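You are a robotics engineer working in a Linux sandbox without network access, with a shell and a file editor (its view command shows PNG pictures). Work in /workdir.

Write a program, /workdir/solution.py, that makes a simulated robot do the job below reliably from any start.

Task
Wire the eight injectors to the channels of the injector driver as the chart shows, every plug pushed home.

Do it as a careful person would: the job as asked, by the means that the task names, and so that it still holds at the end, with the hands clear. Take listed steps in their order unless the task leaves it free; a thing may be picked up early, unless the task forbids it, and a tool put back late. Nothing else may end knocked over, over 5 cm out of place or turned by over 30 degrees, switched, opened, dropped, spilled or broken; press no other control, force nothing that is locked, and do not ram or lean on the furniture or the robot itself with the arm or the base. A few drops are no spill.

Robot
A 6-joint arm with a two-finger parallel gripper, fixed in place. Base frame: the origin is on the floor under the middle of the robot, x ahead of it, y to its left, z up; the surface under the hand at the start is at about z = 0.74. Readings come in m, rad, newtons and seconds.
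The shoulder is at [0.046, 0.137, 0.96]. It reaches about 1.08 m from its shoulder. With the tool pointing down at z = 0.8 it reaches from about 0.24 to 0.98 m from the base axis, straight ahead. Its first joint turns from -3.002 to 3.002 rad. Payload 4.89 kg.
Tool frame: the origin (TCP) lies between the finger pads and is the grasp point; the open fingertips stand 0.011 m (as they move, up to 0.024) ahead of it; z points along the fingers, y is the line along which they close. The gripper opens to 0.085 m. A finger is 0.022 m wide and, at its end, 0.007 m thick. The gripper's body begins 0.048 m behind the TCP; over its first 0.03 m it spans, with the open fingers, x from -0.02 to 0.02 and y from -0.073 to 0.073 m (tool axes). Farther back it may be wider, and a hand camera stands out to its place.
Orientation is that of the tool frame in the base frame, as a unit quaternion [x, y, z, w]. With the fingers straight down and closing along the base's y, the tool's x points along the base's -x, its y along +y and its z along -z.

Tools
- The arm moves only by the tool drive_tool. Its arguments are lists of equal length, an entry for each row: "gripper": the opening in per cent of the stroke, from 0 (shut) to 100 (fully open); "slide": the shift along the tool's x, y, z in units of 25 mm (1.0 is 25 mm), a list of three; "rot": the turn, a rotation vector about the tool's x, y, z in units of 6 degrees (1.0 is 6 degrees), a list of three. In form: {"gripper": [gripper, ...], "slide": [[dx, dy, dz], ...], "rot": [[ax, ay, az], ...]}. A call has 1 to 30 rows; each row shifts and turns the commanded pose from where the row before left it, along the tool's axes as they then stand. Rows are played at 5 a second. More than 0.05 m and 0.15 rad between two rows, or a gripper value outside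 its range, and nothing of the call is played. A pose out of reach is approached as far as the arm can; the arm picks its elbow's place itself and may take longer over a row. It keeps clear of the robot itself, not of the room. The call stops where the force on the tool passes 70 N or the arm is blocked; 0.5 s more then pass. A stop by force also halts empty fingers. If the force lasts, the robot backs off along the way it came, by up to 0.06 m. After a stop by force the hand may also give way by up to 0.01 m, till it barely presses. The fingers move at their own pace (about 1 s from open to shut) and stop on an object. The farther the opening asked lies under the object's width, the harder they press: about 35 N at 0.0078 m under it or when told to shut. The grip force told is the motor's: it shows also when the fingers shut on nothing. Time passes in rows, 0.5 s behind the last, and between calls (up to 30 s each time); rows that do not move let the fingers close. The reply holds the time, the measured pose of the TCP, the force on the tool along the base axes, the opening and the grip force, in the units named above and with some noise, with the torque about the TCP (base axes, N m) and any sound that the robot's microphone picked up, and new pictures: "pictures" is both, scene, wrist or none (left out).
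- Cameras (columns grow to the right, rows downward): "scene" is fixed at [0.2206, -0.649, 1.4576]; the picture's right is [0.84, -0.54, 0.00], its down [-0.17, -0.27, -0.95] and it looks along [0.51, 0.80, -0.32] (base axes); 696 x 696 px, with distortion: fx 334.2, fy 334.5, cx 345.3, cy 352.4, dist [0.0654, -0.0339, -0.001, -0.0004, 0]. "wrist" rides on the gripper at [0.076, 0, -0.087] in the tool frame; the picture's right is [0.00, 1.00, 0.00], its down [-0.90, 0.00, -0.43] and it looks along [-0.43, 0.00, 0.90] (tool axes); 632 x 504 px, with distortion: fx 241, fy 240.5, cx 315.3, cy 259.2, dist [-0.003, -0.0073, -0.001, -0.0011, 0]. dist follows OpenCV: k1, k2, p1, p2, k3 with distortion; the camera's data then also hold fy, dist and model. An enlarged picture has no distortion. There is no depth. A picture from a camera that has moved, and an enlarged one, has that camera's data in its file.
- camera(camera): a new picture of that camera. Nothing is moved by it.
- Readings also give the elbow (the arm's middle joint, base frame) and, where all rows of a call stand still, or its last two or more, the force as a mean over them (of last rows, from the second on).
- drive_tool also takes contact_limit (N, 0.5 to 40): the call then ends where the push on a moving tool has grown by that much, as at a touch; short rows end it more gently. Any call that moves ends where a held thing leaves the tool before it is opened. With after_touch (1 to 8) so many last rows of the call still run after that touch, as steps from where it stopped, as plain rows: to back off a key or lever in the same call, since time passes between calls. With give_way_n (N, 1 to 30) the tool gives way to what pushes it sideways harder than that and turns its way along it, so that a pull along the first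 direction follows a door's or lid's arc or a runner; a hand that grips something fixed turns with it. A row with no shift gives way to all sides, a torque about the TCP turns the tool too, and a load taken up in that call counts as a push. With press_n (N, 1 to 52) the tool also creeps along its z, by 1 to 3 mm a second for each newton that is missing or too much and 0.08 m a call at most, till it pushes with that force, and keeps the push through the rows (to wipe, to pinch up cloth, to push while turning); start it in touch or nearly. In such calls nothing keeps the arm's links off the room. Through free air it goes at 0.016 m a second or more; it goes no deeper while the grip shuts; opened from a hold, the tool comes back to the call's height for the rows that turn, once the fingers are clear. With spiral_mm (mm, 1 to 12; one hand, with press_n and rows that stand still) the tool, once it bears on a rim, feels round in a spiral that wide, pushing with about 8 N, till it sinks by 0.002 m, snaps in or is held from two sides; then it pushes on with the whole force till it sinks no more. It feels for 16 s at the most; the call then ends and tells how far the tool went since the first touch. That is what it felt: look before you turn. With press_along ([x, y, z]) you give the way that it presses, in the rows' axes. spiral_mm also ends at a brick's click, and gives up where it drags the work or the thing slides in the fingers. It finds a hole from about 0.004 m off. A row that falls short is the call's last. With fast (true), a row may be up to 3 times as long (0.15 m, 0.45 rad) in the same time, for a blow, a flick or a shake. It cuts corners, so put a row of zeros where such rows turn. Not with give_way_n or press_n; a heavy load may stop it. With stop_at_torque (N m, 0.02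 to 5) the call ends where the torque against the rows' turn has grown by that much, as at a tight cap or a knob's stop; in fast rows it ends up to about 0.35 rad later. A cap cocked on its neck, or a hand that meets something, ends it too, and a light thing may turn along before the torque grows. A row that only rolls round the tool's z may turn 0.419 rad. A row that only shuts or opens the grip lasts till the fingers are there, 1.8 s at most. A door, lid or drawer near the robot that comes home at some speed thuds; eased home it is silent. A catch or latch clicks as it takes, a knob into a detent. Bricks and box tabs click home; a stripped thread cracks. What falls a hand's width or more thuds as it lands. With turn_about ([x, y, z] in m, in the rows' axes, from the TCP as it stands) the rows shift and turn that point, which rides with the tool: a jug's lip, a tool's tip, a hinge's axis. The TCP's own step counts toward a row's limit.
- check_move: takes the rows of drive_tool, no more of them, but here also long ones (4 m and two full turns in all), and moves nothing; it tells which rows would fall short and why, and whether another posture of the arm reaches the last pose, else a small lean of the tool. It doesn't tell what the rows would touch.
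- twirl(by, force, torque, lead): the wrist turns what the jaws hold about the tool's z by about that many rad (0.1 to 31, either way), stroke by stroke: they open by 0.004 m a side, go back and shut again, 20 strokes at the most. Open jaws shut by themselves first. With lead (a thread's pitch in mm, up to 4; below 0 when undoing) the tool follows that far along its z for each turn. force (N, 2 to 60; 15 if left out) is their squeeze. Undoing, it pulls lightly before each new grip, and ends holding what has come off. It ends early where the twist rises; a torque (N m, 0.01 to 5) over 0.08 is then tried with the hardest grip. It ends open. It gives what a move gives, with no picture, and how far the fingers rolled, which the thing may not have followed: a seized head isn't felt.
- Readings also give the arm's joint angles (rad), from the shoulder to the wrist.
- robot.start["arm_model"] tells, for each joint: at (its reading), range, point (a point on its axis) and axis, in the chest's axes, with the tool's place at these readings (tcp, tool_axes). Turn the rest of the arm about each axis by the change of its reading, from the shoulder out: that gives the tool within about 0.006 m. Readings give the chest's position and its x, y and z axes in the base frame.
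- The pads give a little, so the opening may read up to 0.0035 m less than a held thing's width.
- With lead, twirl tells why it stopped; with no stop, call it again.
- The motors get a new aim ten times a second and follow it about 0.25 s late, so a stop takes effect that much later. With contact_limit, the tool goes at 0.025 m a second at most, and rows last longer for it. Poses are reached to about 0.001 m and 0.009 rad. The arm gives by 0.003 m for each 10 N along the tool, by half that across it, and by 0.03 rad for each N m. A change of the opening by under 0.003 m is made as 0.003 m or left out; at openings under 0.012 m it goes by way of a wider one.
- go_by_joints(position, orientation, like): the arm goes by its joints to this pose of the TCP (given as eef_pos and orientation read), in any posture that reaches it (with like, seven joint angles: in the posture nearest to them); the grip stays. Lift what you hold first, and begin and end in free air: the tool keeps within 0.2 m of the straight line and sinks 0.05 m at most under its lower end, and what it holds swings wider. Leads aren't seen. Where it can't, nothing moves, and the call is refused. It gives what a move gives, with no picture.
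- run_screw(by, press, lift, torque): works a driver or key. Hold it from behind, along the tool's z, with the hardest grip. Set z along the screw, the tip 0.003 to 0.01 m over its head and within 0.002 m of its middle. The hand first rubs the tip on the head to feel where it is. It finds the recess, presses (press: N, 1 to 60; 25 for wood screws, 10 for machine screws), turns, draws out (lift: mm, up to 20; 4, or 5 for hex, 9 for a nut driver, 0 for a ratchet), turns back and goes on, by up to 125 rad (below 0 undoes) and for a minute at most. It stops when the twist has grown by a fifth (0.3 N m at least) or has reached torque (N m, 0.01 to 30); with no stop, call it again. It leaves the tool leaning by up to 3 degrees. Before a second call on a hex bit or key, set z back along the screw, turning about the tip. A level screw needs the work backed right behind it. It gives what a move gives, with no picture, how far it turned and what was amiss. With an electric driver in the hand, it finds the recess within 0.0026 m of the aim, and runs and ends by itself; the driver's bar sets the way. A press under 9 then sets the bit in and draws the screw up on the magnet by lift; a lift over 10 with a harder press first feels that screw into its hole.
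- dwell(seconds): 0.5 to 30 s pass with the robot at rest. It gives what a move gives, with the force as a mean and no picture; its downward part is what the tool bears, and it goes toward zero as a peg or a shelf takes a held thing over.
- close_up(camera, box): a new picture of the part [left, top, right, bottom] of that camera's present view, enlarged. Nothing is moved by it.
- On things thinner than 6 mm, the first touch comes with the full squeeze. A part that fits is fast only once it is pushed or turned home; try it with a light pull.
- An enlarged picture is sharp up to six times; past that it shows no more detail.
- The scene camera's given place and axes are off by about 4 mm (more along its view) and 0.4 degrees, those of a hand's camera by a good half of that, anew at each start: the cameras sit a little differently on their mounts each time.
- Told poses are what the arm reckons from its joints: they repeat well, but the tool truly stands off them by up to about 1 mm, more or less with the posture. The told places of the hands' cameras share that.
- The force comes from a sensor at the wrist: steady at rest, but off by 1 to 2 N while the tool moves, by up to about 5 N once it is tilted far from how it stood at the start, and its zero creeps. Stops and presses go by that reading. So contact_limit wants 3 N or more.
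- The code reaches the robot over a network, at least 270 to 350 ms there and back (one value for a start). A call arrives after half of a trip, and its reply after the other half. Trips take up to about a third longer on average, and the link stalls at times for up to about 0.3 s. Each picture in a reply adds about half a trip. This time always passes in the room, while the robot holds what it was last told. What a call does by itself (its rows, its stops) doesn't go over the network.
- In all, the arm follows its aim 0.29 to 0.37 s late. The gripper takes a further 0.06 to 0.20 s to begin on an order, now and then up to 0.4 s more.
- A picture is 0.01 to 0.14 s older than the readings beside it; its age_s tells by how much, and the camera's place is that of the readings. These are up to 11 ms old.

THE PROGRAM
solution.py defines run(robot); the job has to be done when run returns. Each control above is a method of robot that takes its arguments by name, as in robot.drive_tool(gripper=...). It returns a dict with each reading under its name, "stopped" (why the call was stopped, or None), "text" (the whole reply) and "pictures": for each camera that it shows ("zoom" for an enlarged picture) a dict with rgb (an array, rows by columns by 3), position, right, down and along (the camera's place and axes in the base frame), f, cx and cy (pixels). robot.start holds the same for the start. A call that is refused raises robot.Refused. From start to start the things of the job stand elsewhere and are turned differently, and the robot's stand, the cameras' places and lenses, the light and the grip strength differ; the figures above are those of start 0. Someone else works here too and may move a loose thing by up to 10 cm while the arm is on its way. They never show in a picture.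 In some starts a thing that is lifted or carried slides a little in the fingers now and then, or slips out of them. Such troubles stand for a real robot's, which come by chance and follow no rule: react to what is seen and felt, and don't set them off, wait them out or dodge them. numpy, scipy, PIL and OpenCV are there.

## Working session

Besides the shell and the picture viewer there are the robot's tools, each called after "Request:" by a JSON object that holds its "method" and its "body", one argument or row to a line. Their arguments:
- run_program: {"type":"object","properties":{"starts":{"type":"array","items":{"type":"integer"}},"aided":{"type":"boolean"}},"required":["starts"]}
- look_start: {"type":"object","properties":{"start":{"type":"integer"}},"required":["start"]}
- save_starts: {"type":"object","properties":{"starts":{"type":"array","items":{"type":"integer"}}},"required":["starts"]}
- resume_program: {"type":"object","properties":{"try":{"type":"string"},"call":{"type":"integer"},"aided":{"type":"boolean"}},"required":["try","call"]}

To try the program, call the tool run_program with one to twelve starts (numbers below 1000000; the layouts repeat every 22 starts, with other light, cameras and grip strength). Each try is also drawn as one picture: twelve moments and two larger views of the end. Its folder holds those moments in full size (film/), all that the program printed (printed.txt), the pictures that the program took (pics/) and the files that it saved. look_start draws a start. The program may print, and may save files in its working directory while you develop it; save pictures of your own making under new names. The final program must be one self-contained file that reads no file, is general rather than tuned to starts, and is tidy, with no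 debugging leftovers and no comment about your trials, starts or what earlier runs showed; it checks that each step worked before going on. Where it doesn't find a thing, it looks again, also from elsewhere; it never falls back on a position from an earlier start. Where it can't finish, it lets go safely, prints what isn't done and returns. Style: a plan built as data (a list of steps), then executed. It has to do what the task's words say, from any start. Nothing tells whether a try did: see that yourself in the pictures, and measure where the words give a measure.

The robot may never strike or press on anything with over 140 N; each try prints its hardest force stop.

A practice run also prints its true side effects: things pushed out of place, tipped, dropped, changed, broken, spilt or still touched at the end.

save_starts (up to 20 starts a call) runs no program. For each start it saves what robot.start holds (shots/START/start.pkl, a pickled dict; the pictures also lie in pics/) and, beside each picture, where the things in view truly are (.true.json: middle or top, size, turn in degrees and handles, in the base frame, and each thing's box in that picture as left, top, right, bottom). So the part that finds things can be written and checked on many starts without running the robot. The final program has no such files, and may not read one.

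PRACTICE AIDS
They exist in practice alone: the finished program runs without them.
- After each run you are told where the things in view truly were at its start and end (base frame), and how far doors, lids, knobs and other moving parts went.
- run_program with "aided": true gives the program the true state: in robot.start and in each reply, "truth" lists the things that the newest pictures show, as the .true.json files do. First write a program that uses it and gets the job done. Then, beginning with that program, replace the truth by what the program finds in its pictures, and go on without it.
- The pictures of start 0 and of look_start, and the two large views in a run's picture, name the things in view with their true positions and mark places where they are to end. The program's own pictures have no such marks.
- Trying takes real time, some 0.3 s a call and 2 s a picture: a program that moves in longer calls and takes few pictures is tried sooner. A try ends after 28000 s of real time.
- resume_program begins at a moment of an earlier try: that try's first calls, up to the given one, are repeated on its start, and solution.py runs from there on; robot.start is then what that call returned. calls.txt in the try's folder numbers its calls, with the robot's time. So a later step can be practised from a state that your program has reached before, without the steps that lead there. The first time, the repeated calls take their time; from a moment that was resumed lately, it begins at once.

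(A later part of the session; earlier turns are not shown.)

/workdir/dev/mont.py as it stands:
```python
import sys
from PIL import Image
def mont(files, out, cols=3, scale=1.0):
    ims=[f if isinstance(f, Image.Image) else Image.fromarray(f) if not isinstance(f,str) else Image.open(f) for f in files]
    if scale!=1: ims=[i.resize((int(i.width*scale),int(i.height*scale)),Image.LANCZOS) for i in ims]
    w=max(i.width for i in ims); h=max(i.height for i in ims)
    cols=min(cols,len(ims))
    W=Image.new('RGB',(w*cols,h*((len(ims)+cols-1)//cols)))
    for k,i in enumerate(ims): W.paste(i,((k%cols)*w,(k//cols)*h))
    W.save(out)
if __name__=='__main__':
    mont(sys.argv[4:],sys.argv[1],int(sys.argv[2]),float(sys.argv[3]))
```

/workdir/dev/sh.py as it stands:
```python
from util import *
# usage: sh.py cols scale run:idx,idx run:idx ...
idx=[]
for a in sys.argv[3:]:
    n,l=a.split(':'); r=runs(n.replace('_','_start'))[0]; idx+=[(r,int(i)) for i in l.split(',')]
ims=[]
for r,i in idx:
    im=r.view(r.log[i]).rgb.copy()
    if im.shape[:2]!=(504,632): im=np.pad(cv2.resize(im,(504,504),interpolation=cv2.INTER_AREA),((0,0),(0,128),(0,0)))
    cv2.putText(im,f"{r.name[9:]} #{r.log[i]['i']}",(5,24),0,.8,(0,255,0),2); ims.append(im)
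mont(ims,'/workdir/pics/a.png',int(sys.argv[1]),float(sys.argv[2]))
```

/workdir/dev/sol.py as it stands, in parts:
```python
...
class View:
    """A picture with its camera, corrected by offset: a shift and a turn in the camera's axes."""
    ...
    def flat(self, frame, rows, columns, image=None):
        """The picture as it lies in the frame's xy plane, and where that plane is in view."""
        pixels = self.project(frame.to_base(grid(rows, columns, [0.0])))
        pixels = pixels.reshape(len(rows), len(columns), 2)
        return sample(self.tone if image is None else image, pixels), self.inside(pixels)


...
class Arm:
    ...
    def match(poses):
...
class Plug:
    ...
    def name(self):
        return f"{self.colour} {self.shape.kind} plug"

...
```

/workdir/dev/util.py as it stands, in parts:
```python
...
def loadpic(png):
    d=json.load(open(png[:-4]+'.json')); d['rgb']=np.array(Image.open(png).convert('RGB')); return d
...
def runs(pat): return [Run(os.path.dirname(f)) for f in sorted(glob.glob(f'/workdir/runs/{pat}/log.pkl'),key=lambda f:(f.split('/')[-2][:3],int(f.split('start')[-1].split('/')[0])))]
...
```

```bash
cd /workdir
cat > dev/tr.py <<'E'
import sys,re
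# usage: tr.py 017_5 first_pic last_pic [regex-to-keep] ; compact trace
run,a,b=sys.argv[1].replace('_','_start'),int(sys.argv[2]),int(sys.argv[3]); keep=sys.argv[4] if len(sys.argv)>4 else ''
for l in open(f'/workdir/runs/{run}/trace.txt'):
    m=re.match(r'\s*[\d.]+ c(\d+) p(-?\d+) (.*)',l)
    if m and a<=int(m.group(2))<=b and re.search(keep,l):
        t=re.sub(r'\s+',' ',m.group(3)).replace('[ ','[').replace(' ]',']').replace(', ',',').replace(' plug','').strip()
        print(f'c{m.group(1)} p{m.group(2)} {t[:130]}')
E
python3 dev/tr.py 017_5 18 56
```

```text
c55 p19 saw white flat [-119,-289,6] 62 0.93
c56 p20 saw white pin [-157,-269,6] 62 0.9
c57 p21 trace white [inf inf] touches
c57 p21 chose white pin hoist [-130. -83. 0.]
c59 p22 saw white pin [-158,-270,6] 61 0.89
c62 p22 grip white pin True [-161,-274,29] 61 13.1
c63 p22 mv hoist_to [-163,-278,60] 61 F [0.3,-0.6,-0.6] w 13.1
c64 p22 mv hoist_to [-163,-278,530] 61 F [-0.0,-0.5,-0.1] w 12.7
c65 p22 mv hoist_to [-131,-83,435] 0 F [0.5,-0.7,-0.6] w 12.7
c66 p22 mv hoist_to [-133,-84,59] 0 F [0.1,-0.4,0.3] w 12.7
c67 p22 mv bring_to_channel [-48,-22,53] 0 F [0.3,-0.1,-0.1] w 12.7
c68 p23 socket pin [-0.1 -0.1 -0.8] 0.86
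c68 p23 held pin [17.6 -0. -24.9] tip [1.6 0.1 -0.6] [0.7 1.1 -0.] 0.89
c69 p23 adv -19.0 [-18.6 -0.5 0.1] [0.1 -0.5 -0.1] 12.7
c70 p23 adv -11.0 [-12.1 -0. 0.2] [-3.1 -0.5 1.] 12.7
c71 p23 adv -8.0 [-10.9 -0.1 -0.] [-7.2 0. 2.1] 12.7
c71 p23 FORCED SHOVE
c72 p23 adv -2.0 [-6.1 0. 0.1] [-10.6 -0.1 2.6] 12.7
c73 p23 mv take_from_behind [-28,-23,52] -1 F [-0.0,-0.4,0.1] w 22.0
c74 p23 adv -7.0 [-5.8 -0.2 0.3] [0.2 -0.6 0.2] 22.0
c75 p23 mv take_from_behind [-50,-23,47] -1 F [0.1,-0.5,0.0] w 7.6
c76 p23 adv 7.0 [-5.3 -0.3 -2.2] [-36.3 -0. 4.9] 7.6
c77 p23 adv 10.2 [-5.1 -0.1 -2.4] [-46.1 -1.2 6.4] 8.0
c78 p23 adv 13.4 [-4.8 -0.2 -2.9] [-57. -0.7 8.4] 8.0
c79 p23 adv 16.6 [-4.6 -0.1 -3.] [-65.1 -0.7 12.1] 8.0
c80 p23 adv -3.6 [-4.5 0.3 -1.3] [-6.7 0.1 0.3] 8.0
c80 p23 SETBACK the white pin did not click
c82 p24 mv lay_down [-87,-64,59] 0 F [0.5,-0.1,-0.3] w 0.0 stopped in row 5: the held thing left the tool; the commanded pose is
c84 p24 STEP_channel E
c85 p24 mv climb [-90,-163,210] 0 F [0.3,-0.0,-0.2] w 30.8
c88 p26 saw orange flat [-60,-224,6] 76 0.89
c89 p27 saw orange pin [-99,-213,6] 75 0.81
c90 p28 trace orange [inf inf] apart
c90 p28 chose orange pin draw [-130. -133. 0.]
c92 p29 saw orange pin [-100,-214,6] 76 0.8
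c95 p29 grip orange pin True [-101,-219,29] 76 12.7
c96 p29 mv draw_to [-78,-23,60] 0 F [-0.0,-0.4,-0.3] w 13.1
c97 p29 mv bring_to_channel [-55,-23,56] 0 F [-23.2,-0.4,12.8] w 12.7
c98 p30 socket pin [-0.5 0. -0.7] 0.43
c98 p30 held pin [18. 0. -24.5] tip [-2.4 0.2 4.9] [0.2 -5. -0.2] 0.9
c99 p30 adv -19.0 [-26.6 0.4 2.7] [-24.2 0.1 11.4] 13.1
c100 p30 adv -11.0 [-21.4 0.3 2.9] [-35.7 1.6 14.3] 13.1
c101 p30 mv enter [-24,-23,62] -1 F [-7.7,-0.7,0.6] w 12.7 stopped in row 3: it sank and bears again,or is held from two sides;
c101 p30 SETBACK the orange pin missed its socket
c103 p31 mv lay_down [-95,-83,59] 0 F [0.3,0.4,0.0] w 12.7
c104 p31 mv lay_down [-92,-83,34] 0 F [0.4,-0.3,0.2] w 12.7
c106 p31 STEP_channel E
c107 p31 mv climb [-95,-162,211] 0 F [0.1,0.5,-0.2] w 30.4
c110 p33 saw orange flat [-61,-192,6] -14 0.9
c111 p34 saw orange pin [-94,-80,6] 19 0.83
c112 p35 trace orange [inf inf] touches
c112 p35 chose orange pin hoist [-130. -133. 0.]
c114 p36 saw orange pin [-90,-80,6] 18 0.77
c117 p36 grip orange pin True [-95,-82,30] 18 12.7
c118 p36 mv hoist_to [-98,-83,60] 18 F [0.1,-0.0,-0.3] w 12.7
c119 p36 mv climb [-99,-162,210] 18 F [0.4,-0.4,-0.1] w 12.7
c120 p36 mv hoist_to [-99,-162,530] 18 F [0.1,-0.2,-0.1] w 12.7
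c121 p36 mv hoist_to [-130,-133,434] 0 F [0.5,-0.7,-0.3] w 12.7
c122 p36 mv hoist_to [-132,-133,59] 0 F [-0.0,-0.6,-0.2] w 12.7
c123 p36 mv bring_to_channel [-52,-23,54] 0 F [-16.7,-1.0,5.6] w 12.7
c124 p37 socket pin [-0.5 0.1 -0.6] 0.45
c124 p37 held pin [18. -0. -25.1] tip [-3.9 0.4 8.4] [0.4 -4.5 0.4] 0.92
c125 p37 adv -19.0 [-30.4 -0.1 3.8] [-39.7 0.8 19.5] 12.7
c126 p37 adv -11.0 [-30.1 -0.1 3.7] [-61.9 -0.7 23.9] 12.7
c127 p37 mv enter [-28,-21,60] -1 F [-9.8,-0.1,2.1] w 12.7 stopped in row 3: it sank and bears again,or is held from two sides;
c127 p37 SETBACK the orange pin missed its socket
c129 p38 mv lay_down [-96,-83,60] 0 F [-0.3,-0.1,-0.3] w 12.7
c130 p38 mv lay_down [-92,-82,35] 0 F [0.1,-0.4,-0.3] w 12.7
c132 p38 STEP_channel E
c133 p38 mv climb [-95,-162,210] 0 F [0.5,-0.4,-0.3] w 30.4
c136 p40 saw orange pin [-91,-86,6] 4 0.77
c137 p41 saw orange pin [-133,-87,6] -169 0.11
c138 p42 saw orange pin [-181,-74,6] 168 0.06
c139 p43 saw white flat [-52,-89,6] -1 0.53
c140 p44 saw white flat [-13,-10,6] 0 0.62
c141 p45 saw white pin [104,-297,6] 116 0.05
c142 p46 saw white pin [-125,-76,6] -20 0.07
c143 p47 saw black flat [124,-371,6] 180 0.33
c144 p48 saw black flat EDGE [-44,-91,8] 155 0.05
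c145 p49 saw black flat [13,-197,6] -179 0.0
c146 p50 saw black flat [24,-198,6] -179 0.0
c147 p51 saw purple pin [60,-312,6] 90 0.87
c148 p52 saw purple flat [102,-313,6] 89 0.93
c149 p53 trace purple [inf inf] touches
c149 p53 chose purple pin hoist [-110. -143. 0.]
c151 p54 saw purple pin [61,-315,6] 89 0.87
c154 p54 grip purple pin True [61,-320,29] 89 13.1
c155 p54 mv hoist_to [61,-324,59] 89 F [0.6,-0.0,-0.4] w 13.1
c156 p54 mv hoist_to [59,-323,530] 88 F [0.6,-0.8,-0.3] w 12.7
c157 p54 mv hoist_to [-111,-142,434] 0 F [0.6,-0.3,-0.5] w 12.7
c158 p54 mv hoist_to [-112,-143,59] 0 F [0.2,-0.4,-0.3] w 12.7
c159 p54 mv bring_to_channel [-56,-22,53] 0 F [-27.2,-2.9,7.0] w 12.7 heard: snap
c160 p55 socket pin [-0.1 -0.5 -0.2] 0.3
c160 p55 held pin [17.6 0. -24.5] tip [-4.7 0.1 7.4] [0.3 -11.3 0.7] 0.92
c161 p55 adv -19.0 [-29.8 1.3 -2.1] [-31.5 -2.5 4.] 12.7
c162 p55 adv -11.0 [-27.3 0.9 -2.7] [-46.4 -2.3 5.3] 12.7
c163 p55 mv enter [-13,-24,66] 1 F [-8.2,-2.1,0.9] w 12.7 stopped in row 3: it sank and bears again,or is held from two sides;
c163 p55 SETBACK the purple pin missed its socket
c165 p56 mv lay_down [-96,-84,59] 0 F [0.2,0.2,-0.4] w 12.7
c166 p56 mv lay_down [-92,-84,42] 0 F [0.6,-0.2,1.4] w 12.7 stopped in row 1: the force on the tool changed by as much as was aske
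c169 p56 mv climb [-96,-162,209] 0 F [-0.0,-0.4,-0.5] w 30.8
```

```bash
cd /workdir && for s in 0 4 9 13 1 2 3 5; do echo "== $s"; grep -A9 "FORCED" runs/017_start$s/trace.txt | grep -E "adv|FORCED|SETB" | sed -E 's/ +/ /g; s/^ ?[0-9.]+ c[0-9]+ p[0-9]+ //' | paste -sd'|' | cut -c1-900; done
```

```text
== 0

== 4

== 9

== 13
FORCED SHOVE|adv -2.0 [-5.4 0. 0.4] [-12.3 0.7 4.5] 12.9|adv -7.0 [-5. 0.4 -0.1] [ 0.9 -0.5 -0.1] 22.1|adv 7.0 [-0.5 -0.2 -1.3] [-24.1 2.1 4.9] 7.6 heard: snap|adv 0.5 [-0.6 -0.2 -1. ] [-6.9 1.1 1.3] 7.6|FORCED SHOVE|adv -2.0 [-4.7 0.2 0.1] [-7.4 0.1 0.1] 16.8|adv -7.0 [-6.8 -0.2 0.5] [ 0.9 -0.1 0.1] 26.0|adv 7.0 [-0.7 0. -2.3] [-24.6 1.1 0.6] 7.6 heard: snap|adv 0.3 [-0.7 -0. -1.6] [-3.2 -0.8 -0.2] 7.6
== 1

== 2
FORCED SHOVE|adv -2.0 [-5.3 0.2 0.2] [-10.5 -0.1 2.5] 12.8|adv -7.0 [-5.9 0.6 -0.2] [ 0.4 -0.2 1.1] 22.0|adv 7.0 [-0.4 -0.3 -1.5] [-21.8 0.5 3.8] 7.6 heard: snap|adv 0.6 [-0.4 -0.3 -1. ] [-4.6 0.1 2.3] 7.6|FORCED SHOVE|adv -2.0 [-4.6 0.3 -0.3] [-7.7 -0.3 0.3] 16.8|adv -7.0 [-6.6 0.4 -0.2] [-0.1 0.6 1.1] 26.0|adv 7.0 [-0.3 -0.4 -1.3] [-23.5 1.4 2.1] 7.2 heard: snap|adv 0.7 [-0.4 -0.4 -0.7] [-4.6 1.1 0.8] 7.2
== 3

== 5
FORCED SHOVE|adv -2.0 [-6.1 0. 0.1] [-10.6 -0.1 2.6] 12.7|adv -7.0 [-5.8 -0.2 0.3] [ 0.2 -0.6 0.2] 22.0|adv 7.0 [-5.3 -0.3 -2.2] [-36.3 -0. 4.9] 7.6|adv 10.2 [-5.1 -0.1 -2.4] [-46.1 -1.2 6.4] 8.0|adv 13.4 [-4.8 -0.2 -2.9] [-57. -0.7 8.4] 8.0|adv 16.6 [-4.6 -0.1 -3. ] [-65.1 -0.7 12.1] 8.0|adv -3.6 [-4.5 0.3 -1.3] [-6.7 0.1 0.3] 8.0
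```

```bash
cd /workdir && python3 dev/tr.py 017_13 0 135 'trace|chose|STEP|SETB|saw black|grip .* (True|False)' | awk '{ $1=""; print }' | paste -sd'|' | cut -c1-5000
```

```text
 p4 STEP_channel D| p8 trace red [inf inf] apart| p8 chose red pin draw [-110. 83. 0.]| p9 grip red pin True [-125,236,29] -62 12.9| p10 STEP_injector D| p16 grip red flat True [-82,228,29] 57 16.8| p17 STEP_channel E| p21 trace orange [inf inf] touches| p21 chose orange pin hoist [-130. -83. 0.]| p22 grip orange pin True [-111,-160,29] 82 13.1| p23 STEP_injector E| p29 grip orange flat True [-64,-123,29] -41 17.3| p30 STEP_channel F| p34 trace white [inf inf] touches| p34 chose white pin hoist [-110. -139. 0.]| p35 grip white pin True [-93,-325,29] 92 12.9| p36 STEP_injector F| p42 grip white flat True [-53,-131,29] -1 17.3| p43 STEP_channel G| p47 trace purple [0.211 0.125] touches| p48 saw black flat [131,-372,6] 176 0.33| p49 saw black flat [14,-198,6] 179 0.0| p50 saw black flat [25,-198,6] -2 0.0| p51 saw black pin [80,-270,6] 1 0.03| p57 saw black flat [179,-293,6] 62 0.9| p58 saw black pin [143,-274,6] 64 0.82| p59 trace black [0.072 0.284] touches| p61 chose black flat hoist [-110. -275. 0.]| p62 saw black flat [179,-293,6] 61 0.9| p62 grip black flat True [171,-294,30] 63 17.7| p64 saw black pin [129,-371,6] 176 0.33| p65 saw black flat [14,-198,6] 179 0.0| p66 saw black flat [26,-198,6] -179 0.0| p77 trace purple [inf inf] apart| p77 chose purple pin hoist [-110. -185. 0.]| p78 grip purple pin True [49,-296,30] 118 12.9| p79 STEP_injector G| p85 grip purple flat True [-178,-303,29] -83 16.8| p86 STEP_channel H| p88 saw black flat [130,-371,6] 179 0.34| p89 saw black flat [14,-198,6] -178 0.0| p90 saw black pin [35,-195,6] 1 0.0| p95 saw black flat [248,-402,6] 176 0.32| p96 saw black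 flat [18,-198,6] 180 0.0| p97 saw black flat [32,-200,6] 180 0.0| p98 saw black flat [275,-454,6] 129 0.21| p101 saw black flat [88,-537,6] 118 0.28| p102 saw black flat [90,-225,6] -176 0.29| p103 saw black pin [9,-600,6] 175 0.36| p104 saw black pin [13,-197,6] 179 0.0| p108 trace blue [inf inf] apart| p108 chose blue pin hoist [-130. -231. 0.]| p109 grip blue pin True [-24,259,30] -65 12.9| p110 STEP_injector H| p116 grip blue flat True [-78,-218,30] -75 17.3| p117 STEP_channel C| p119 saw black flat [37,199,6] -3 0.0| p120 saw black flat [15,199,6] -178 0.0| p121 saw black pin [131,375,6] -173 0.37| p122 saw black flat [122,199,6] 138 0.0| p125 trace yellow [inf inf] apart| p125 chose yellow pin draw [-110. 139. 0.]| p126 grip yellow pin True [68,261,29] -89 13.1| p127 STEP_injector C| p133 grip yellow flat True [8,225,31] 17 17.7| p134 SETBACK the yellow flat has shifted in the fingers| p135 STEP_injector C
```

```bash
cd /workdir && python3 dev/tr.py 017_13 62 63 'mv' ; python3 dev/sh.py 3 0.8 017_13:44,59,63,76,133,134 && echo ok
```

```text
c180 p62 mv hoist_to [162,-293,58] 63 F [-0.2,-0.4,-0.3] w 17.7
c181 p62 mv hoist_to [161,-293,530] 64 F [-0.0,0.3,-0.9] w 17.7
c182 p62 mv hoist_to [-111,-276,434] 0 F [0.8,-0.1,-0.1] w 17.7
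c183 p62 mv hoist_to [-112,-276,59] 0 F [0.0,0.0,0.0] w 17.7
c184 p62 mv lay_down [-111,-275,59] 0 F [0.4,-0.1,-0.6] w 17.7
c185 p62 mv lay_down [-110,-274,35] 0 F [0.6,0.1,0.3] w 17.7
c186 p62 mv let_go [-110,-274,35] 0 F [0.8,0.1,0.3] w 35.7 heard: thud,thud
c188 p62 mv climb [-114,-275,210] 0 F [0.8,0.2,-0.2] w 35.7
ok
```

View /workdir/pics/a.png

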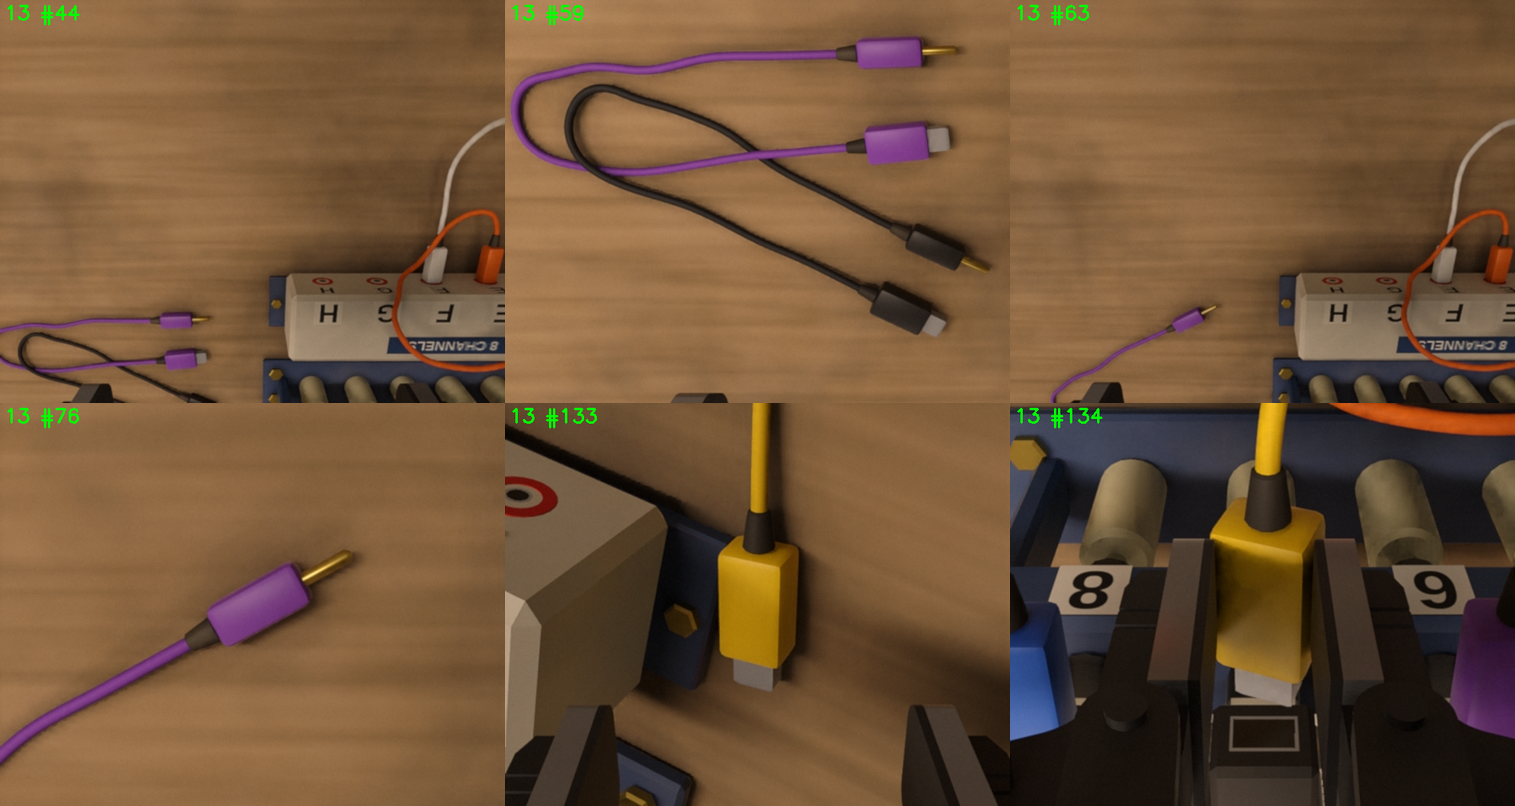

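```bash
cd /workdir && cat > dev/t_edge.py <<'E'
from util import *
ims=[]
for r in runs('017_*')+runs('016_start10'):
    v=View(loadpic(r.dir+'/pics/000_scene.png')); xs=np.arange(0.5,-0.4,-0.003); ys=np.arange(0.75,-0.75,-0.003)
    im,seen=v.flat(r.rig,xs,ys,v.rgb.astype(np.float32)); im=(im*seen[...,None]).astype(np.uint8).copy()
    for x in (0,-0.1,-0.2,-0.3): im[int((0.5-x)/0.003),::3]=(0,255,0)
    for y in (-0.5,-0.25,0,0.25,0.5): im[::3,int((0.75-y)/0.003)]=(0,255,0)
    cv2.putText(im,r.name[9:],(5,24),0,.8,(0,255,255),2); ims.append(im)
mont(ims,'/workdir/pics/a.png',3,1.0)
E
python3 dev/t_edge.py && echo ok
```

```text
ok
```

View /workdir/pics/a.png

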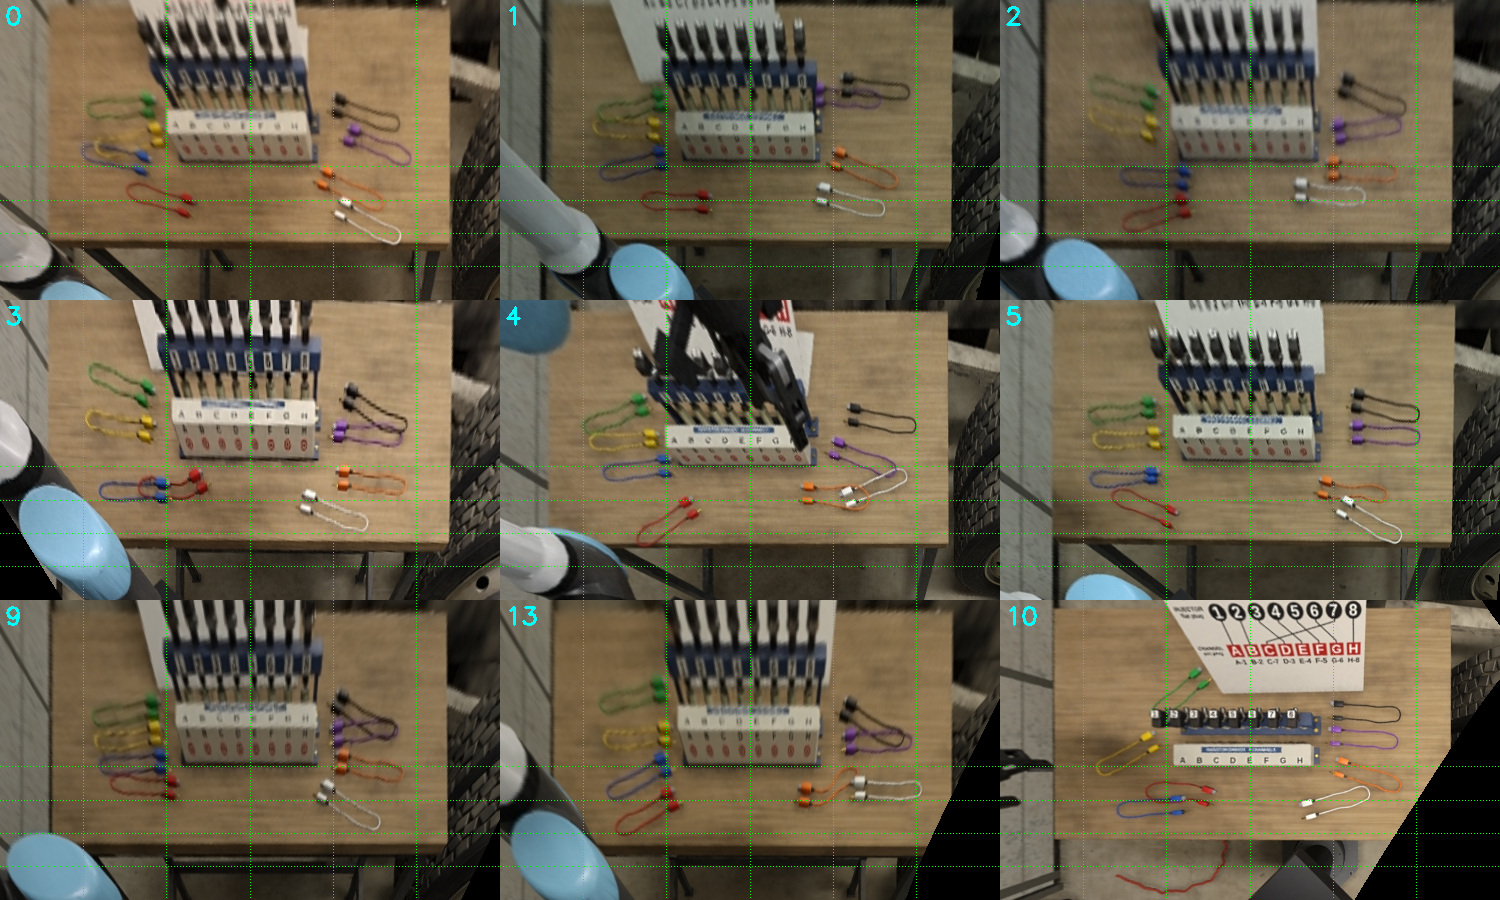

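```bash
cd /workdir && f(){ python3 dev/tr.py "$@" | awk '{ $1=""; print }' | paste -sd'|' | cut -c1-2600; echo; }; f 017_1 134 200 'trace|chose|STEP|SETB|saw yel.* 0\.[3-9]|grip .* (True|False)|held|heard|stopped'; f 017_9 56 125 'trace|chose|STEP|SETB|grip .* (True|False)|mv grip|saw black.* 0\.[5-9]'; f 017_0 118 190 'trace|chose|STEP|SETB|grip .* (True|False)'
```

```text
 p134 saw yellow flat [136,235,6] -121 0.8| p134 grip yellow flat True [138,240,30] -121 16.8| p136 saw yellow flat [-82,308,6] -42 0.87| p137 saw yellow pin [-163,280,6] -38 0.55| p138 trace yellow [inf inf] apart| p138 chose yellow pin draw [-90. 215. 0.]| p139 saw yellow pin [-164,283,6] -39 0.62| p139 grip yellow pin True [-168,286,29] -39 13.2| p140 held pin [17.6 0. -25.] tip [0.9 -0. 0.4] [0.3 1.4 -0.] 0.95| p140 adv 10.2 [1.2 0.1 -0.7] [-25.6 -0.1 5.3] 12.8 heard: snap| p140 STEP_injector B| p142 saw yellow flat [-77,289,6] 38 0.66| p146 saw yellow flat [-78,290,6] 38 0.38| p146 SETBACK the yellow flat is not where it was| p147 STEP_injector B| p149 saw yellow flat [-79,291,6] 36 0.69| p153 saw yellow flat [-78,290,6] 38 0.44| p153 grip yellow flat True [-83,286,29] 38 16.8| p154 held flat [18.4 0. -24.6] tip [0.3 0.1 -4.3] [0.3 14.2 -0.1] 0.84| p154 SETBACK the yellow flat has shifted in the fingers| p155 STEP_injector B| p157 saw yellow flat [-50,252,6] 27 0.53| p161 saw yellow flat [-51,252,6] 25 0.37| p161 SETBACK the yellow flat is not where it was| p162 STEP_injector B| p164 saw yellow flat [-50,252,6] 26 0.5| p168 saw yellow flat [-52,254,6] 22 0.37| p168 SETBACK the yellow flat is not where it was

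 p60 saw black flat [202,-280,6] 58 0.91| p61 saw black pin [165,-259,6] 61 0.86| p62 trace black [0.053 0.238] touches| p65 chose black flat hoist [-110. -275. 0.]| p66 saw black flat [200,-281,6] 60 0.92| p66 mv grip [186,-280,34] 63 F [0.5,-0.6,3.0] w 0.0| p66 SETBACK the grip did not close on the black flat| p67 STEP_channel G| p77 trace purple [0.091 0.053] touches| p83 saw black flat [207,-283,6] 61 0.92| p84 saw black pin [165,-259,6] 61 0.86| p85 trace black [0.049 0.233] touches| p88 chose black flat hoist [-110. -275. 0.]| p89 saw black flat [204,-284,6] 60 0.92| p89 mv grip [190,-283,34] 63 F [0.6,-0.1,3.1] w 0.0| p89 SETBACK the grip did not close on the black flat| p90 STEP_channel G| p100 trace purple [0.09 0.05] touches| p106 saw black flat [211,-286,6] 58 0.92| p107 saw black pin [165,-260,6] 62 0.87| p108 trace black [0.053 0.237] touches| p111 chose black flat hoist [-110. -275. 0.]| p112 saw black flat [209,-287,6] 58 0.92| p112 SETBACK the grip did not close on the black flat| p113 STEP_channel G| p123 trace purple [0.089 0.05] touches

 p118 grip blue pin True [-26,324,29] -108 13.3| p119 STEP_injector B| p125 grip blue flat True [-196,222,30] 85 17.2| p126 STEP_channel A| p130 trace yellow [0.007 0.005] touches| p132 chose yellow pin hoist [-110. 331. 0.]| p133 grip yellow pin False [-102,256,54] 6 22.4| p133 grip yellow cord True [-134,252,25] 6 2.9| p137 trace yellow [inf inf] touches| p139 chose yellow pin hoist [-130. 251. 0.]| p140 grip yellow pin False [-82,343,54] 18 22.4| p140 grip yellow cord True [-114,334,27] 18 2.9| p144 trace yellow [inf inf] touches| p146 chose yellow pin hoist [-90. 311. 0.]| p147 grip yellow pin False [-96,255,54] 5 22.1| p147 grip yellow cord True [-130,252,28] 5 3.1| p151 trace yellow [inf inf] touches| p153 chose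 yellow flat hoist [-130. 331. 0.]| p154 grip yellow flat True [-67,280,30] -55 16.9| p158 trace yellow [0.135 0.148] touches| p160 chose yellow flat hoist [-90. 331. 0.]| p161 grip yellow flat True [-132,332,29] -5 17.2| p161 SETBACK no pin came free| p162 STEP_channel A| p166 trace yellow [inf inf] touches| p168 chose yellow pin hoist [-130. 301. 0.]| p169 grip yellow pin True [-113,243,29] -2 12.7| p170 STEP_injector A| p176 grip yellow flat True [-53,272,29] 1 16.9
```

```bash
cd /workdir && python3 dev/sh.py 4 0.62 017_1:131,134,135,139,146,153,154,168 017_0:130,137,144,151,158,166 017_9:62,66 && echo ok;  python3 dev/tr.py 017_1 126 135 'trace|chose|STEP|SETB|mv'| awk '{ $1=""; print }' | paste -sd'|' | cut -c1-1500; python3 dev/tr.py 017_9 66 66
```

```text
ok
 p128 trace green [0.132 0.166] touches| p131 trace yellow [0.096 0.149] touches| p133 chose yellow flat hoist [-90. 305. 0.]| p134 mv hoist_to [140,242,59] -121 F [0.9,0.8,-0.9] w 16.8| p134 mv hoist_to [139,242,530] -122 F [0.3,0.0,-0.7] w 16.8| p134 mv hoist_to [-91,304,434] 0 F [0.2,-0.1,-0.6] w 17.2| p134 mv hoist_to [-92,304,60] 0 F [0.2,0.2,-0.7] w 17.2| p134 mv lay_down [-92,304,60] 0 F [-0.1,-0.3,-0.5] w 17.2| p134 mv lay_down [-89,306,35] 0 F [0.6,-0.1,0.1] w 16.8
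c190 p66 saw black flat [200,-281,6] 60 0.92
c193 p66 mv grip [186,-280,34] 63 F [0.5,-0.6,3.0] w 0.0
c193 p66 SETBACK the grip did not close on the black flat
```

View /workdir/pics/a.png

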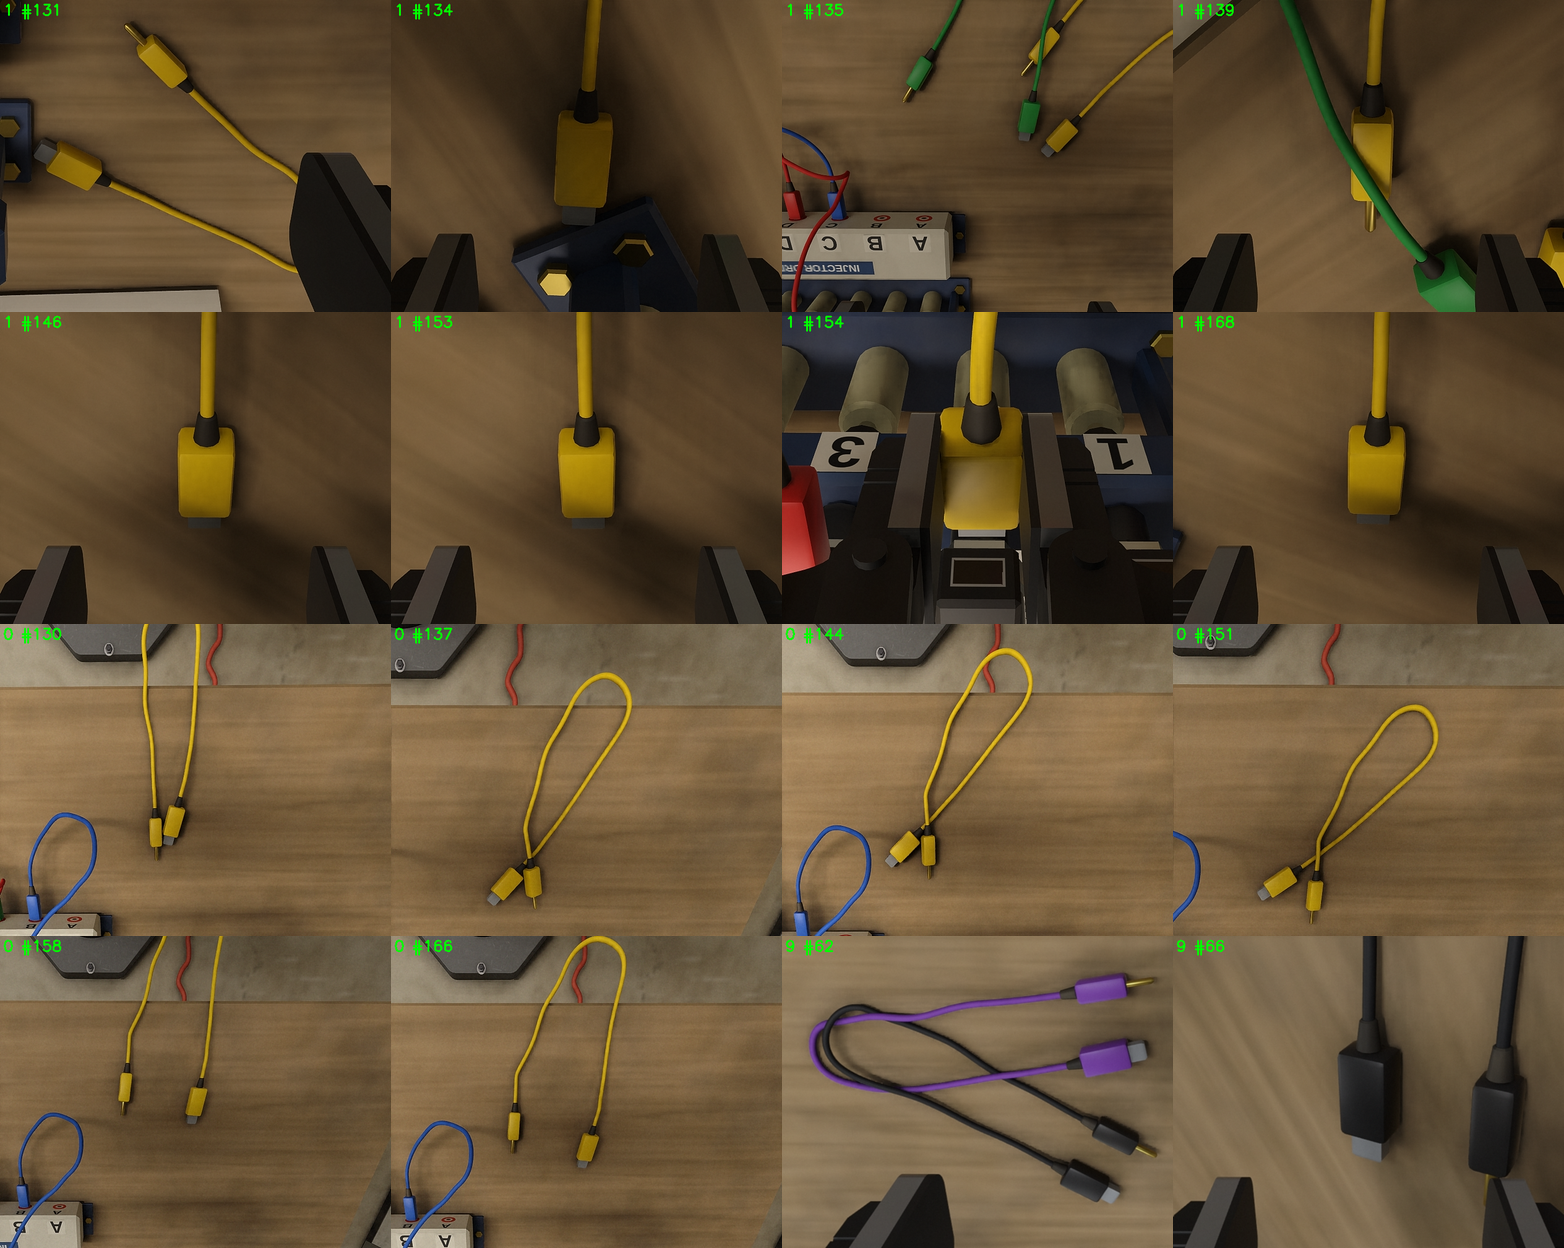

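```bash
cd /workdir && f(){ python3 dev/tr.py "$@" | awk '{ $1=""; print }' | paste -sd'|' | cut -c1-3300; echo; }; f 017_4 56 260 'chose|STEP|SETB|grip .* (True|False)|heard: (pop|thud)|stopped in'; f 017_2 25 150 'SETB|held flat|mv enter' ; f 017_3 0 250 'unplug|thud|chose|grip .* (True|False)'
```

```text
 p64 chose black pin hoist [-110. -129. 0.]| p65 grip black pin True [130,-322,29] 80 12.8| p66 STEP_injector F| p66 grip black pin True [-22,-69,52] 0 13.2| p66 mv unplug [-52,-69,52] 0 F [0.2,0.8,-0.1] w 12.8 heard: pop| p71 grip black pin True [-22,-69,52] 0 13.2| p71 mv unplug [-52,-69,51] 0 F [0.4,0.6,-0.3] w 12.8 heard: pop| p78 grip black flat True [-202,-228,30] -80 16.8| p79 STEP_channel G| p89 chose purple flat hoist [-130. -265. 0.]| p90 grip purple flat True [68,-279,29] 69 17.2| p90 mv lay_down [-130,-265,42] 0 F [-0.4,0.2,-0.1] w 16.8 stopped in row 1: the force on the tool changed by as much as was aske| p96 chose white pin hoist [-90. -195. 0.]| p97 grip white pin True [-94,-314,30] 180 13.2| p98 STEP_injector G| p104 mv grip [-101,-247,38] -40 F [0.3,0.8,0.0] w 26.4 stopped in row 1: the force on the tool changed by as much as was aske| p104 grip white flat False [-103,-244,54] -40 26.4| p104 grip white cord True [-127,-223,25] -40 2.8| p110 grip white flat True [-49,-230,30] -19 17.2| p111 STEP_channel H| p115 chose purple pin hoist [-90. -231. 0.]| p116 mv grip [-129,-285,38] -27 F [-0.1,0.7,1.6] w 22.0 stopped in row 1: the force on the tool changed by as much as was aske| p116 grip purple pin False [-130,-284,54] -27 22.0| p116 mv grip [-161,-268,33] -27 F [-0.4,1.3,2.7] w 8.4 stopped in row 1: the force on the tool changed by as much as was aske| p116 grip purple cord False [-162,-267,49] -27 8.4| p116 SETBACK there is no room for the fingers at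 the purple pin| p117 STEP_channel H| p124 chose purple pin hoist [-90. -331. 0.]| p125 mv grip [-128,-285,38] -29 F [-0.1,0.4,1.9] w 22.4 stopped in row 1: the force on the tool changed by as much as was aske| p125 grip purple pin False [-131,-284,54] -29 22.4| p125 mv grip [-160,-268,32] -29 F [-0.2,1.1,2.3] w 8.8 stopped in row 1: the force on the tool changed by as much as was aske| p125 grip purple cord False [-162,-266,49] -29 8.8| p125 SETBACK there is no room for the fingers at the purple pin| p126 STEP_channel H| p133 chose purple pin hoist [-130. -331. 0.]| p134 mv grip [-130,-286,38] -30 F [0.0,1.0,1.2] w 22.4 stopped in row 1: the force on the tool changed by as much as was aske| p134 grip purple pin False [-131,-285,54] -30 22.4| p134 mv grip [-160,-268,32] -30 F [-0.7,1.3,2.9] w 8.8 stopped in row 1: the force on the tool changed by as much as was aske| p134 grip purple cord False [-162,-267,49] -30 8.8| p134 SETBACK there is no room for the fingers at the purple pin| p135 STEP_channel H| p142 chose purple flat hoist [-110. -421. 0.]| p143 mv grip [-131,-267,38] 6 F [0.1,0.9,1.7] w 26.4 stopped in row 1: the force on the tool changed by as much as was aske| p143 grip purple flat False [-132,-266,54] 6 26.4| p143 mv grip [-165,-270,28] 6 F [-0.3,0.8,2.8] w 8.8 stopped in row 1: the force on the tool changed by as much as was aske| p143 grip purple cord True [-165,-270,28] 6 2.4| p150 chose purple pin hoist [-130. -221. 0.]| p151 grip purple pin True [-97,-365,29] 14 13.2| p152 STEP_injector H| p163 grip purple pin True [-23,-161,53] 0 13.2| p163 mv unplug [-52,-162,52] 0 F [0.3,0.6,0.1] w 13.2 heard: pop| p164 mv advance [-38,-161,46] 0 F [-17.0,6.2,28.1] w 0.0 stopped in row 6: the force on the tool passed its limit at 70 N (the| p164 SETBACK the arm did not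 arrive

 p32 held flat [18.2 0. -25.2] tip [6.1 0.2 5.8] [0.1 -15.2 -0.4] 0.81| p32 SETBACK the white flat has shifted in the fingers| p40 held flat [18. 0. -24.6] tip [0.1 0.2 0.8] [-0.2 -1.9 -0.2] 0.9| p53 held flat [18.2 -0. -24.7] tip [0.7 -0. 0.4] [-0.2 0.4 -1.7] 0.74| p53 mv enter [62,-23,172] -2 F [-9.1,0.6,0.4] w 16.8| p53 SETBACK the orange flat missed its socket| p61 held flat [18.2 -0. -23.8] tip [0.5 0.2 -0.5] [-0.5 0.1 -1.] 0.83| p82 held flat [17.4 -0. -24.6] tip [1.2 -0. -0.4] [-0.1 0.8 -0.2] 0.9| p100 held flat [17.5 0. -25.1] tip [-0. 0.2 0.7] [0. 1.4 -0.3] 0.74| p100 mv enter [63,-161,168] -1 F [-9.4,0.5,1.5] w 16.8 stopped in row 3: it sank and bears again,or is held from two sides;| p100 SETBACK the purple flat missed its socket| p108 held flat [18.5 0. -25.3] tip [1.1 -0.5 -0.2] [-0.1 0.7 0.1] 0.93| p119 held flat [18.5 0. -24.4] tip [2.4 0.3 -2.2] [-0.2 -0.9 -0.5] 0.77| p134 held flat [18.3 -0. -25.1] tip [1.7 0.3 -0.5] [-0.2 0.9 -0.3] 0.91| p149 held flat [18. 0. -24.7] tip [7.6 0.5 5.8] [0.6 -17.4 -0.] 0.83| p149 SETBACK the yellow flat has shifted in the fingers

 p13 chose red pin hoist [-130. 93. 0.]| p14 grip red pin True [-91,141,30] -57 12.9| p26 mv unplug [-60,163,67] 0 F [0.1,1.1,0.4] w 21.5| p26 grip red pin True [-22,23,52] 0 13.2| p26 mv unplug [-52,23,52] 0 F [0.6,0.9,0.0] w 12.9 heard: pop| p33 grip red flat True [-65,124,29] 29 16.8| p38 chose white pin draw [-110. -93. 0.]| p39 grip white pin True [-151,-172,30] 71 12.9| p46 grip white flat True [-90,-167,29] -44 16.8| p51 chose orange pin draw [-130. -129. 0.]| p52 grip orange pin True [-76,-282,30] 86 12.9| p53 mv unplug [-60,-209,66] 0 F [0.2,1.1,0.3] w 22.1| p53 grip orange pin True [-22,-69,52] 0 12.9| p53 mv unplug [-52,-69,51] 0 F [0.6,1.1,-0.2] w 12.9 heard: pop| p60 grip orange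 flat True [-99,-193,29] -33 16.8| p77 chose black flat hoist [-130. -265. 0.]| p78 grip black flat True [193,-305,29] 61 17.2| p97 chose purple flat hoist [-130. -265. 0.]| p98 grip purple flat True [119,-249,29] 118 16.8| p116 chose purple pin hoist [-110. -175. 0.]| p117 grip purple pin True [-188,-184,29] 50 12.9| p124 grip purple flat True [-92,-220,30] -22 17.2| p130 chose black pin hoist [-130. -221. 0.]| p131 grip black pin False [-117,-265,53] -26 22.4| p131 grip black cord True [-148,-250,26] -26 2.6| p138 chose black pin hoist [-130. -221. 0.]| p139 grip black pin True [-98,-220,29] -3 12.9| p145 grip black flat True [-44,-195,30] 43 16.8| p150 chose blue pin draw [-130. 179. 0.]| p151 grip blue pin True [-117,263,29] -93 13.2| p155 grip blue flat True [-62,229,30] 38 17.2| p160 chose yellow pin hoist [-110. 215. 0.]| p161 grip yellow pin True [61,309,30] -102 12.9| p168 grip yellow flat True [-67,200,29] 13 16.8| p174 chose green pin draw [-110. 241. 0.]| p175 grip green pin True [164,319,29] -115 13.2| p179 grip green flat True [33,278,30] 2 17.2
```

```bash
cd /workdir && f(){ python3 dev/tr.py "$@" | awk '{ $1=""; print }' | paste -sd'|' | cut -c1-2000; echo; }; f 017_2 53 53 'adv|socket|enter';  f 017_2 100 100 'adv|socket|enter'; f 017_4 152 175 'mv|adv|held|socket|SETB|saw.* 0\.[3-9]';  f 017_4 66 77 'saw|mv hoist'; f 017_3 14 26 'saw|mv hoist'; python3 dev/sh.py 4 0.62 017_2:32,53,100,149 017_4:67,70,104,115 017_4:153,164,165 017_3:16 && echo ok
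```

```text
 p53 socket flat [0.2 -0.2 0.5] 0.55| p53 adv -13.0 [-13.5 0.1 -0.2] [-0.8 0.3 0.7] 18.0| p53 adv -5.0 [-7.1 0.5 0.1] [-7.9 1.2 1.4] 18.0| p53 adv -2.0 [-7.1 0.4 0.2] [-18.6 2.3 2.8] 18.0| p53 mv enter [62,-23,172] -2 F [-9.1,0.6,0.4] w 16.8| p53 SETBACK the orange flat missed its socket

 p100 socket flat [-0.6 0.1 0.1] 0.57| p100 adv -13.0 [-12.4 -0.8 0.2] [-1.1 0.6 1.] 16.8| p100 adv -5.0 [-7.8 -0.1 0.2] [-10.5 1.1 3.6] 16.8| p100 adv -2.0 [-5.8 -0.1 0.] [-12.6 1.8 3.1] 16.8| p100 mv enter [63,-161,168] -1 F [-9.4,0.5,1.5] w 16.8 stopped in row 3: it sank and bears again,or is held from two sides;| p100 SETBACK the purple flat missed its socket

 p152 socket pin [0. -0.4 -0.2] 0.91| p152 held pin [18. 0. -24.8] tip [5.1 -0.6 -2.3] [-0.1 -1.1 -0.8] 0.74| p152 adv -19.0 [-19.1 -0.2 0.] [-0.5 0.9 -0.4] 12.8| p152 adv -11.0 [-12. -0.5 -0.9] [-3.3 0.2 -0.8] 12.8| p152 adv -8.0 [-9.3 -0.1 -2.2] [-3.6 0.5 -3.5] 12.8| p152 adv 7.0 [-1. -0.1 -1.9] [-22.8 1.1 -1.5] 12.8| p152 adv 10.2 [3.8 0. -2.4] [-19.1 0.1 -3.4] 12.8 heard: snap| p152 adv 4.8 [4.1 -0.1 -2.4] [-3.3 1.2 -5.2] 12.8| p152 mv climb [-40,-300,210] 0 F [-0.1,0.4,0.1] w 22.0| p163 mv unplug [-59,-302,67] 0 F [0.4,0.4,0.5] w 21.6| p163 mv unplug [-52,-162,52] 0 F [0.3,0.6,0.1] w 13.2 heard: pop| p163 mv hoist_to [-55,-161,82] 0 F [0.1,0.3,-0.3] w 13.2| p163 mv climb [-55,-300,210] 0 F [0.1,0.6,-0.7] w 12.8| p163 mv hoist_to [-55,-300,530] 0 F [0.3,0.6,-0.7] w 13.2| p163 mv hoist_to [-110,-241,435] 0 F [0.1,0.3,-0.5] w 13.2| p163 mv hoist_to [-113,-241,59] 0 F [0.5,-0.1,0.9] w 13.2| p163 mv bring_to_channel [-51,-161,52] 0 F [-0.5,0.5,0.7] w 13.2| p164 socket pin [0.1 -0.3 -0.] 0.81| p164 held pin [20.6 0. -25.] tip [-1.6 0.2 -0.1] [0.5 -0.6 -0.2] 0.76| p164 adv -19.0 [-18.9 0.2 -0.1] [-0.3 0.3 0.] 13.2|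 p164 adv -11.0 [-11.2 -0.4 0.1] [-0.4 0.6 -0.2] 13.2| p164 adv -8.0 [-10.5 -0.8 -0.2] [-8.4 0.4 0.5] 13.2| p164 adv 7.0 [-1.3 -0.3 -3.2] [-24.2 -0. -1.3] 12.8| p164 adv 10.2 [1. -0.6 -2.6] [-26.6 0.6 -0.4] 12.8| p164 adv 13.4 [4. -0.7 -2.4] [-27.4 0.7 0.7] 12.8| p164 adv 5.0 [4.3 -0. 0.5] [-3.6 0.3 2.5] 12.8| p164 mv take_from_behind [-17,-161,54] 0 F [0.1,0.5,0.3] w 22.0| p164 adv -7.0 [-6.8 -0.4 -0.5] [0.5 0.4 -0.] 22.0| p164 mv take_from_behind [-50,-162,47] 0 F [0.6,0.4,-0.1] w 0.0| p164 mv advance [-38,-161,46] 0 F [-17.0,6.2,28.1] w 0.0 stopped in row 6: the force on the tool passed its limit at 70 N (the| p164 SETBACK the arm did not arrive: stopped in row 6: the force on the tool passed its limit at 70 N (the readings are from after the| p165 mv climb [-43,-301,210] 0 F [0.0,0.6,-0.1] w 22.0| p167 saw purple pin [-28,-165,6] -7 0.77| p168 saw purple

 p66 mv hoist_to [-55,-69,82] 0 F [0.3,0.1,-0.5] w 12.8| p66 mv hoist_to [-55,-208,530] 0 F [-0.2,0.5,-0.4] w 12.8| p66 mv hoist_to [-110,-149,435] 0 F [0.5,0.2,-0.6] w 12.8| p66 mv hoist_to [-112,-149,59] 0 F [-0.2,-0.1,-0.1] w 12.8| p69 saw black flat [-45,-47,6] 47 0.9| p70 saw black flat [14,-197,6] -177 0.0| p71 saw black pin [108,-347,6] 174 0.34| p71 mv hoist_to [-55,-69,81] 0 F [-0.1,0.4,-0.5] w 12.8| p71 mv hoist_to [-57,-208,530] 0 F [-0.0,0.4,-0.3] w 12.8| p71 mv hoist_to [-111,-149,434] 0 F [0.4,0.5,-0.6] w 12.8| p71 mv hoist_to [-113,-150,59] 0 F [0.0,0.7,0.0] w 12.8| p74 saw black flat [-200,-235,6] -79 0.89| p75 saw black pin [13,-197,6] -179 0.0| p76 saw black flat [30,-198,6] 179 0.0| p77 saw black pin [54,-295,6] 74 0.02

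 p14 saw red pin [-88,137,6] -57 0.82| p14 mv hoist_to [-94,144,59] -57 F [-0.2,0.4,-0.6] w 12.9| p14 mv hoist_to [-94,145,529] -57 F [-0.4,0.7,-0.4] w 12.9| p14 mv hoist_to [-130,94,435] 0 F [0.6,0.8,-0.2] w 13.2| p14 mv hoist_to [-132,91,60] 0 F [0.1,0.9,0.2] w 12.9| p17 saw red flat [-54,20,6] -17 0.06| p18 saw red pin [-98,35,6] 158 0.06| p19 saw red pin [-49,18,6] 180 0.07| p20 saw red pin [-175,52,6] -6 0.06| p23 saw red flat [-219,65,6] 158 0.08| p24 saw red flat [-44,24,6] 177 0.06| p25 saw red pin [-119,43,6] 165 0.06| p26 saw red pin [-197,56,6] -20 0.06| p26 mv hoist_to [-56,23,82] 0 F [0.1,1.3,-0.7] w 12.9| p26 mv hoist_to [-56,24,529] 0 F [-0.1,1.0,-0.2] w 12.9| p26 mv hoist_to [-110,103,434] 0 F [0.2,1.0,-0.4] w 12.9| p26 mv hoist_to [-112,103,59] 0 F [0.4,1.0,0.2] w 12.9

ok
```

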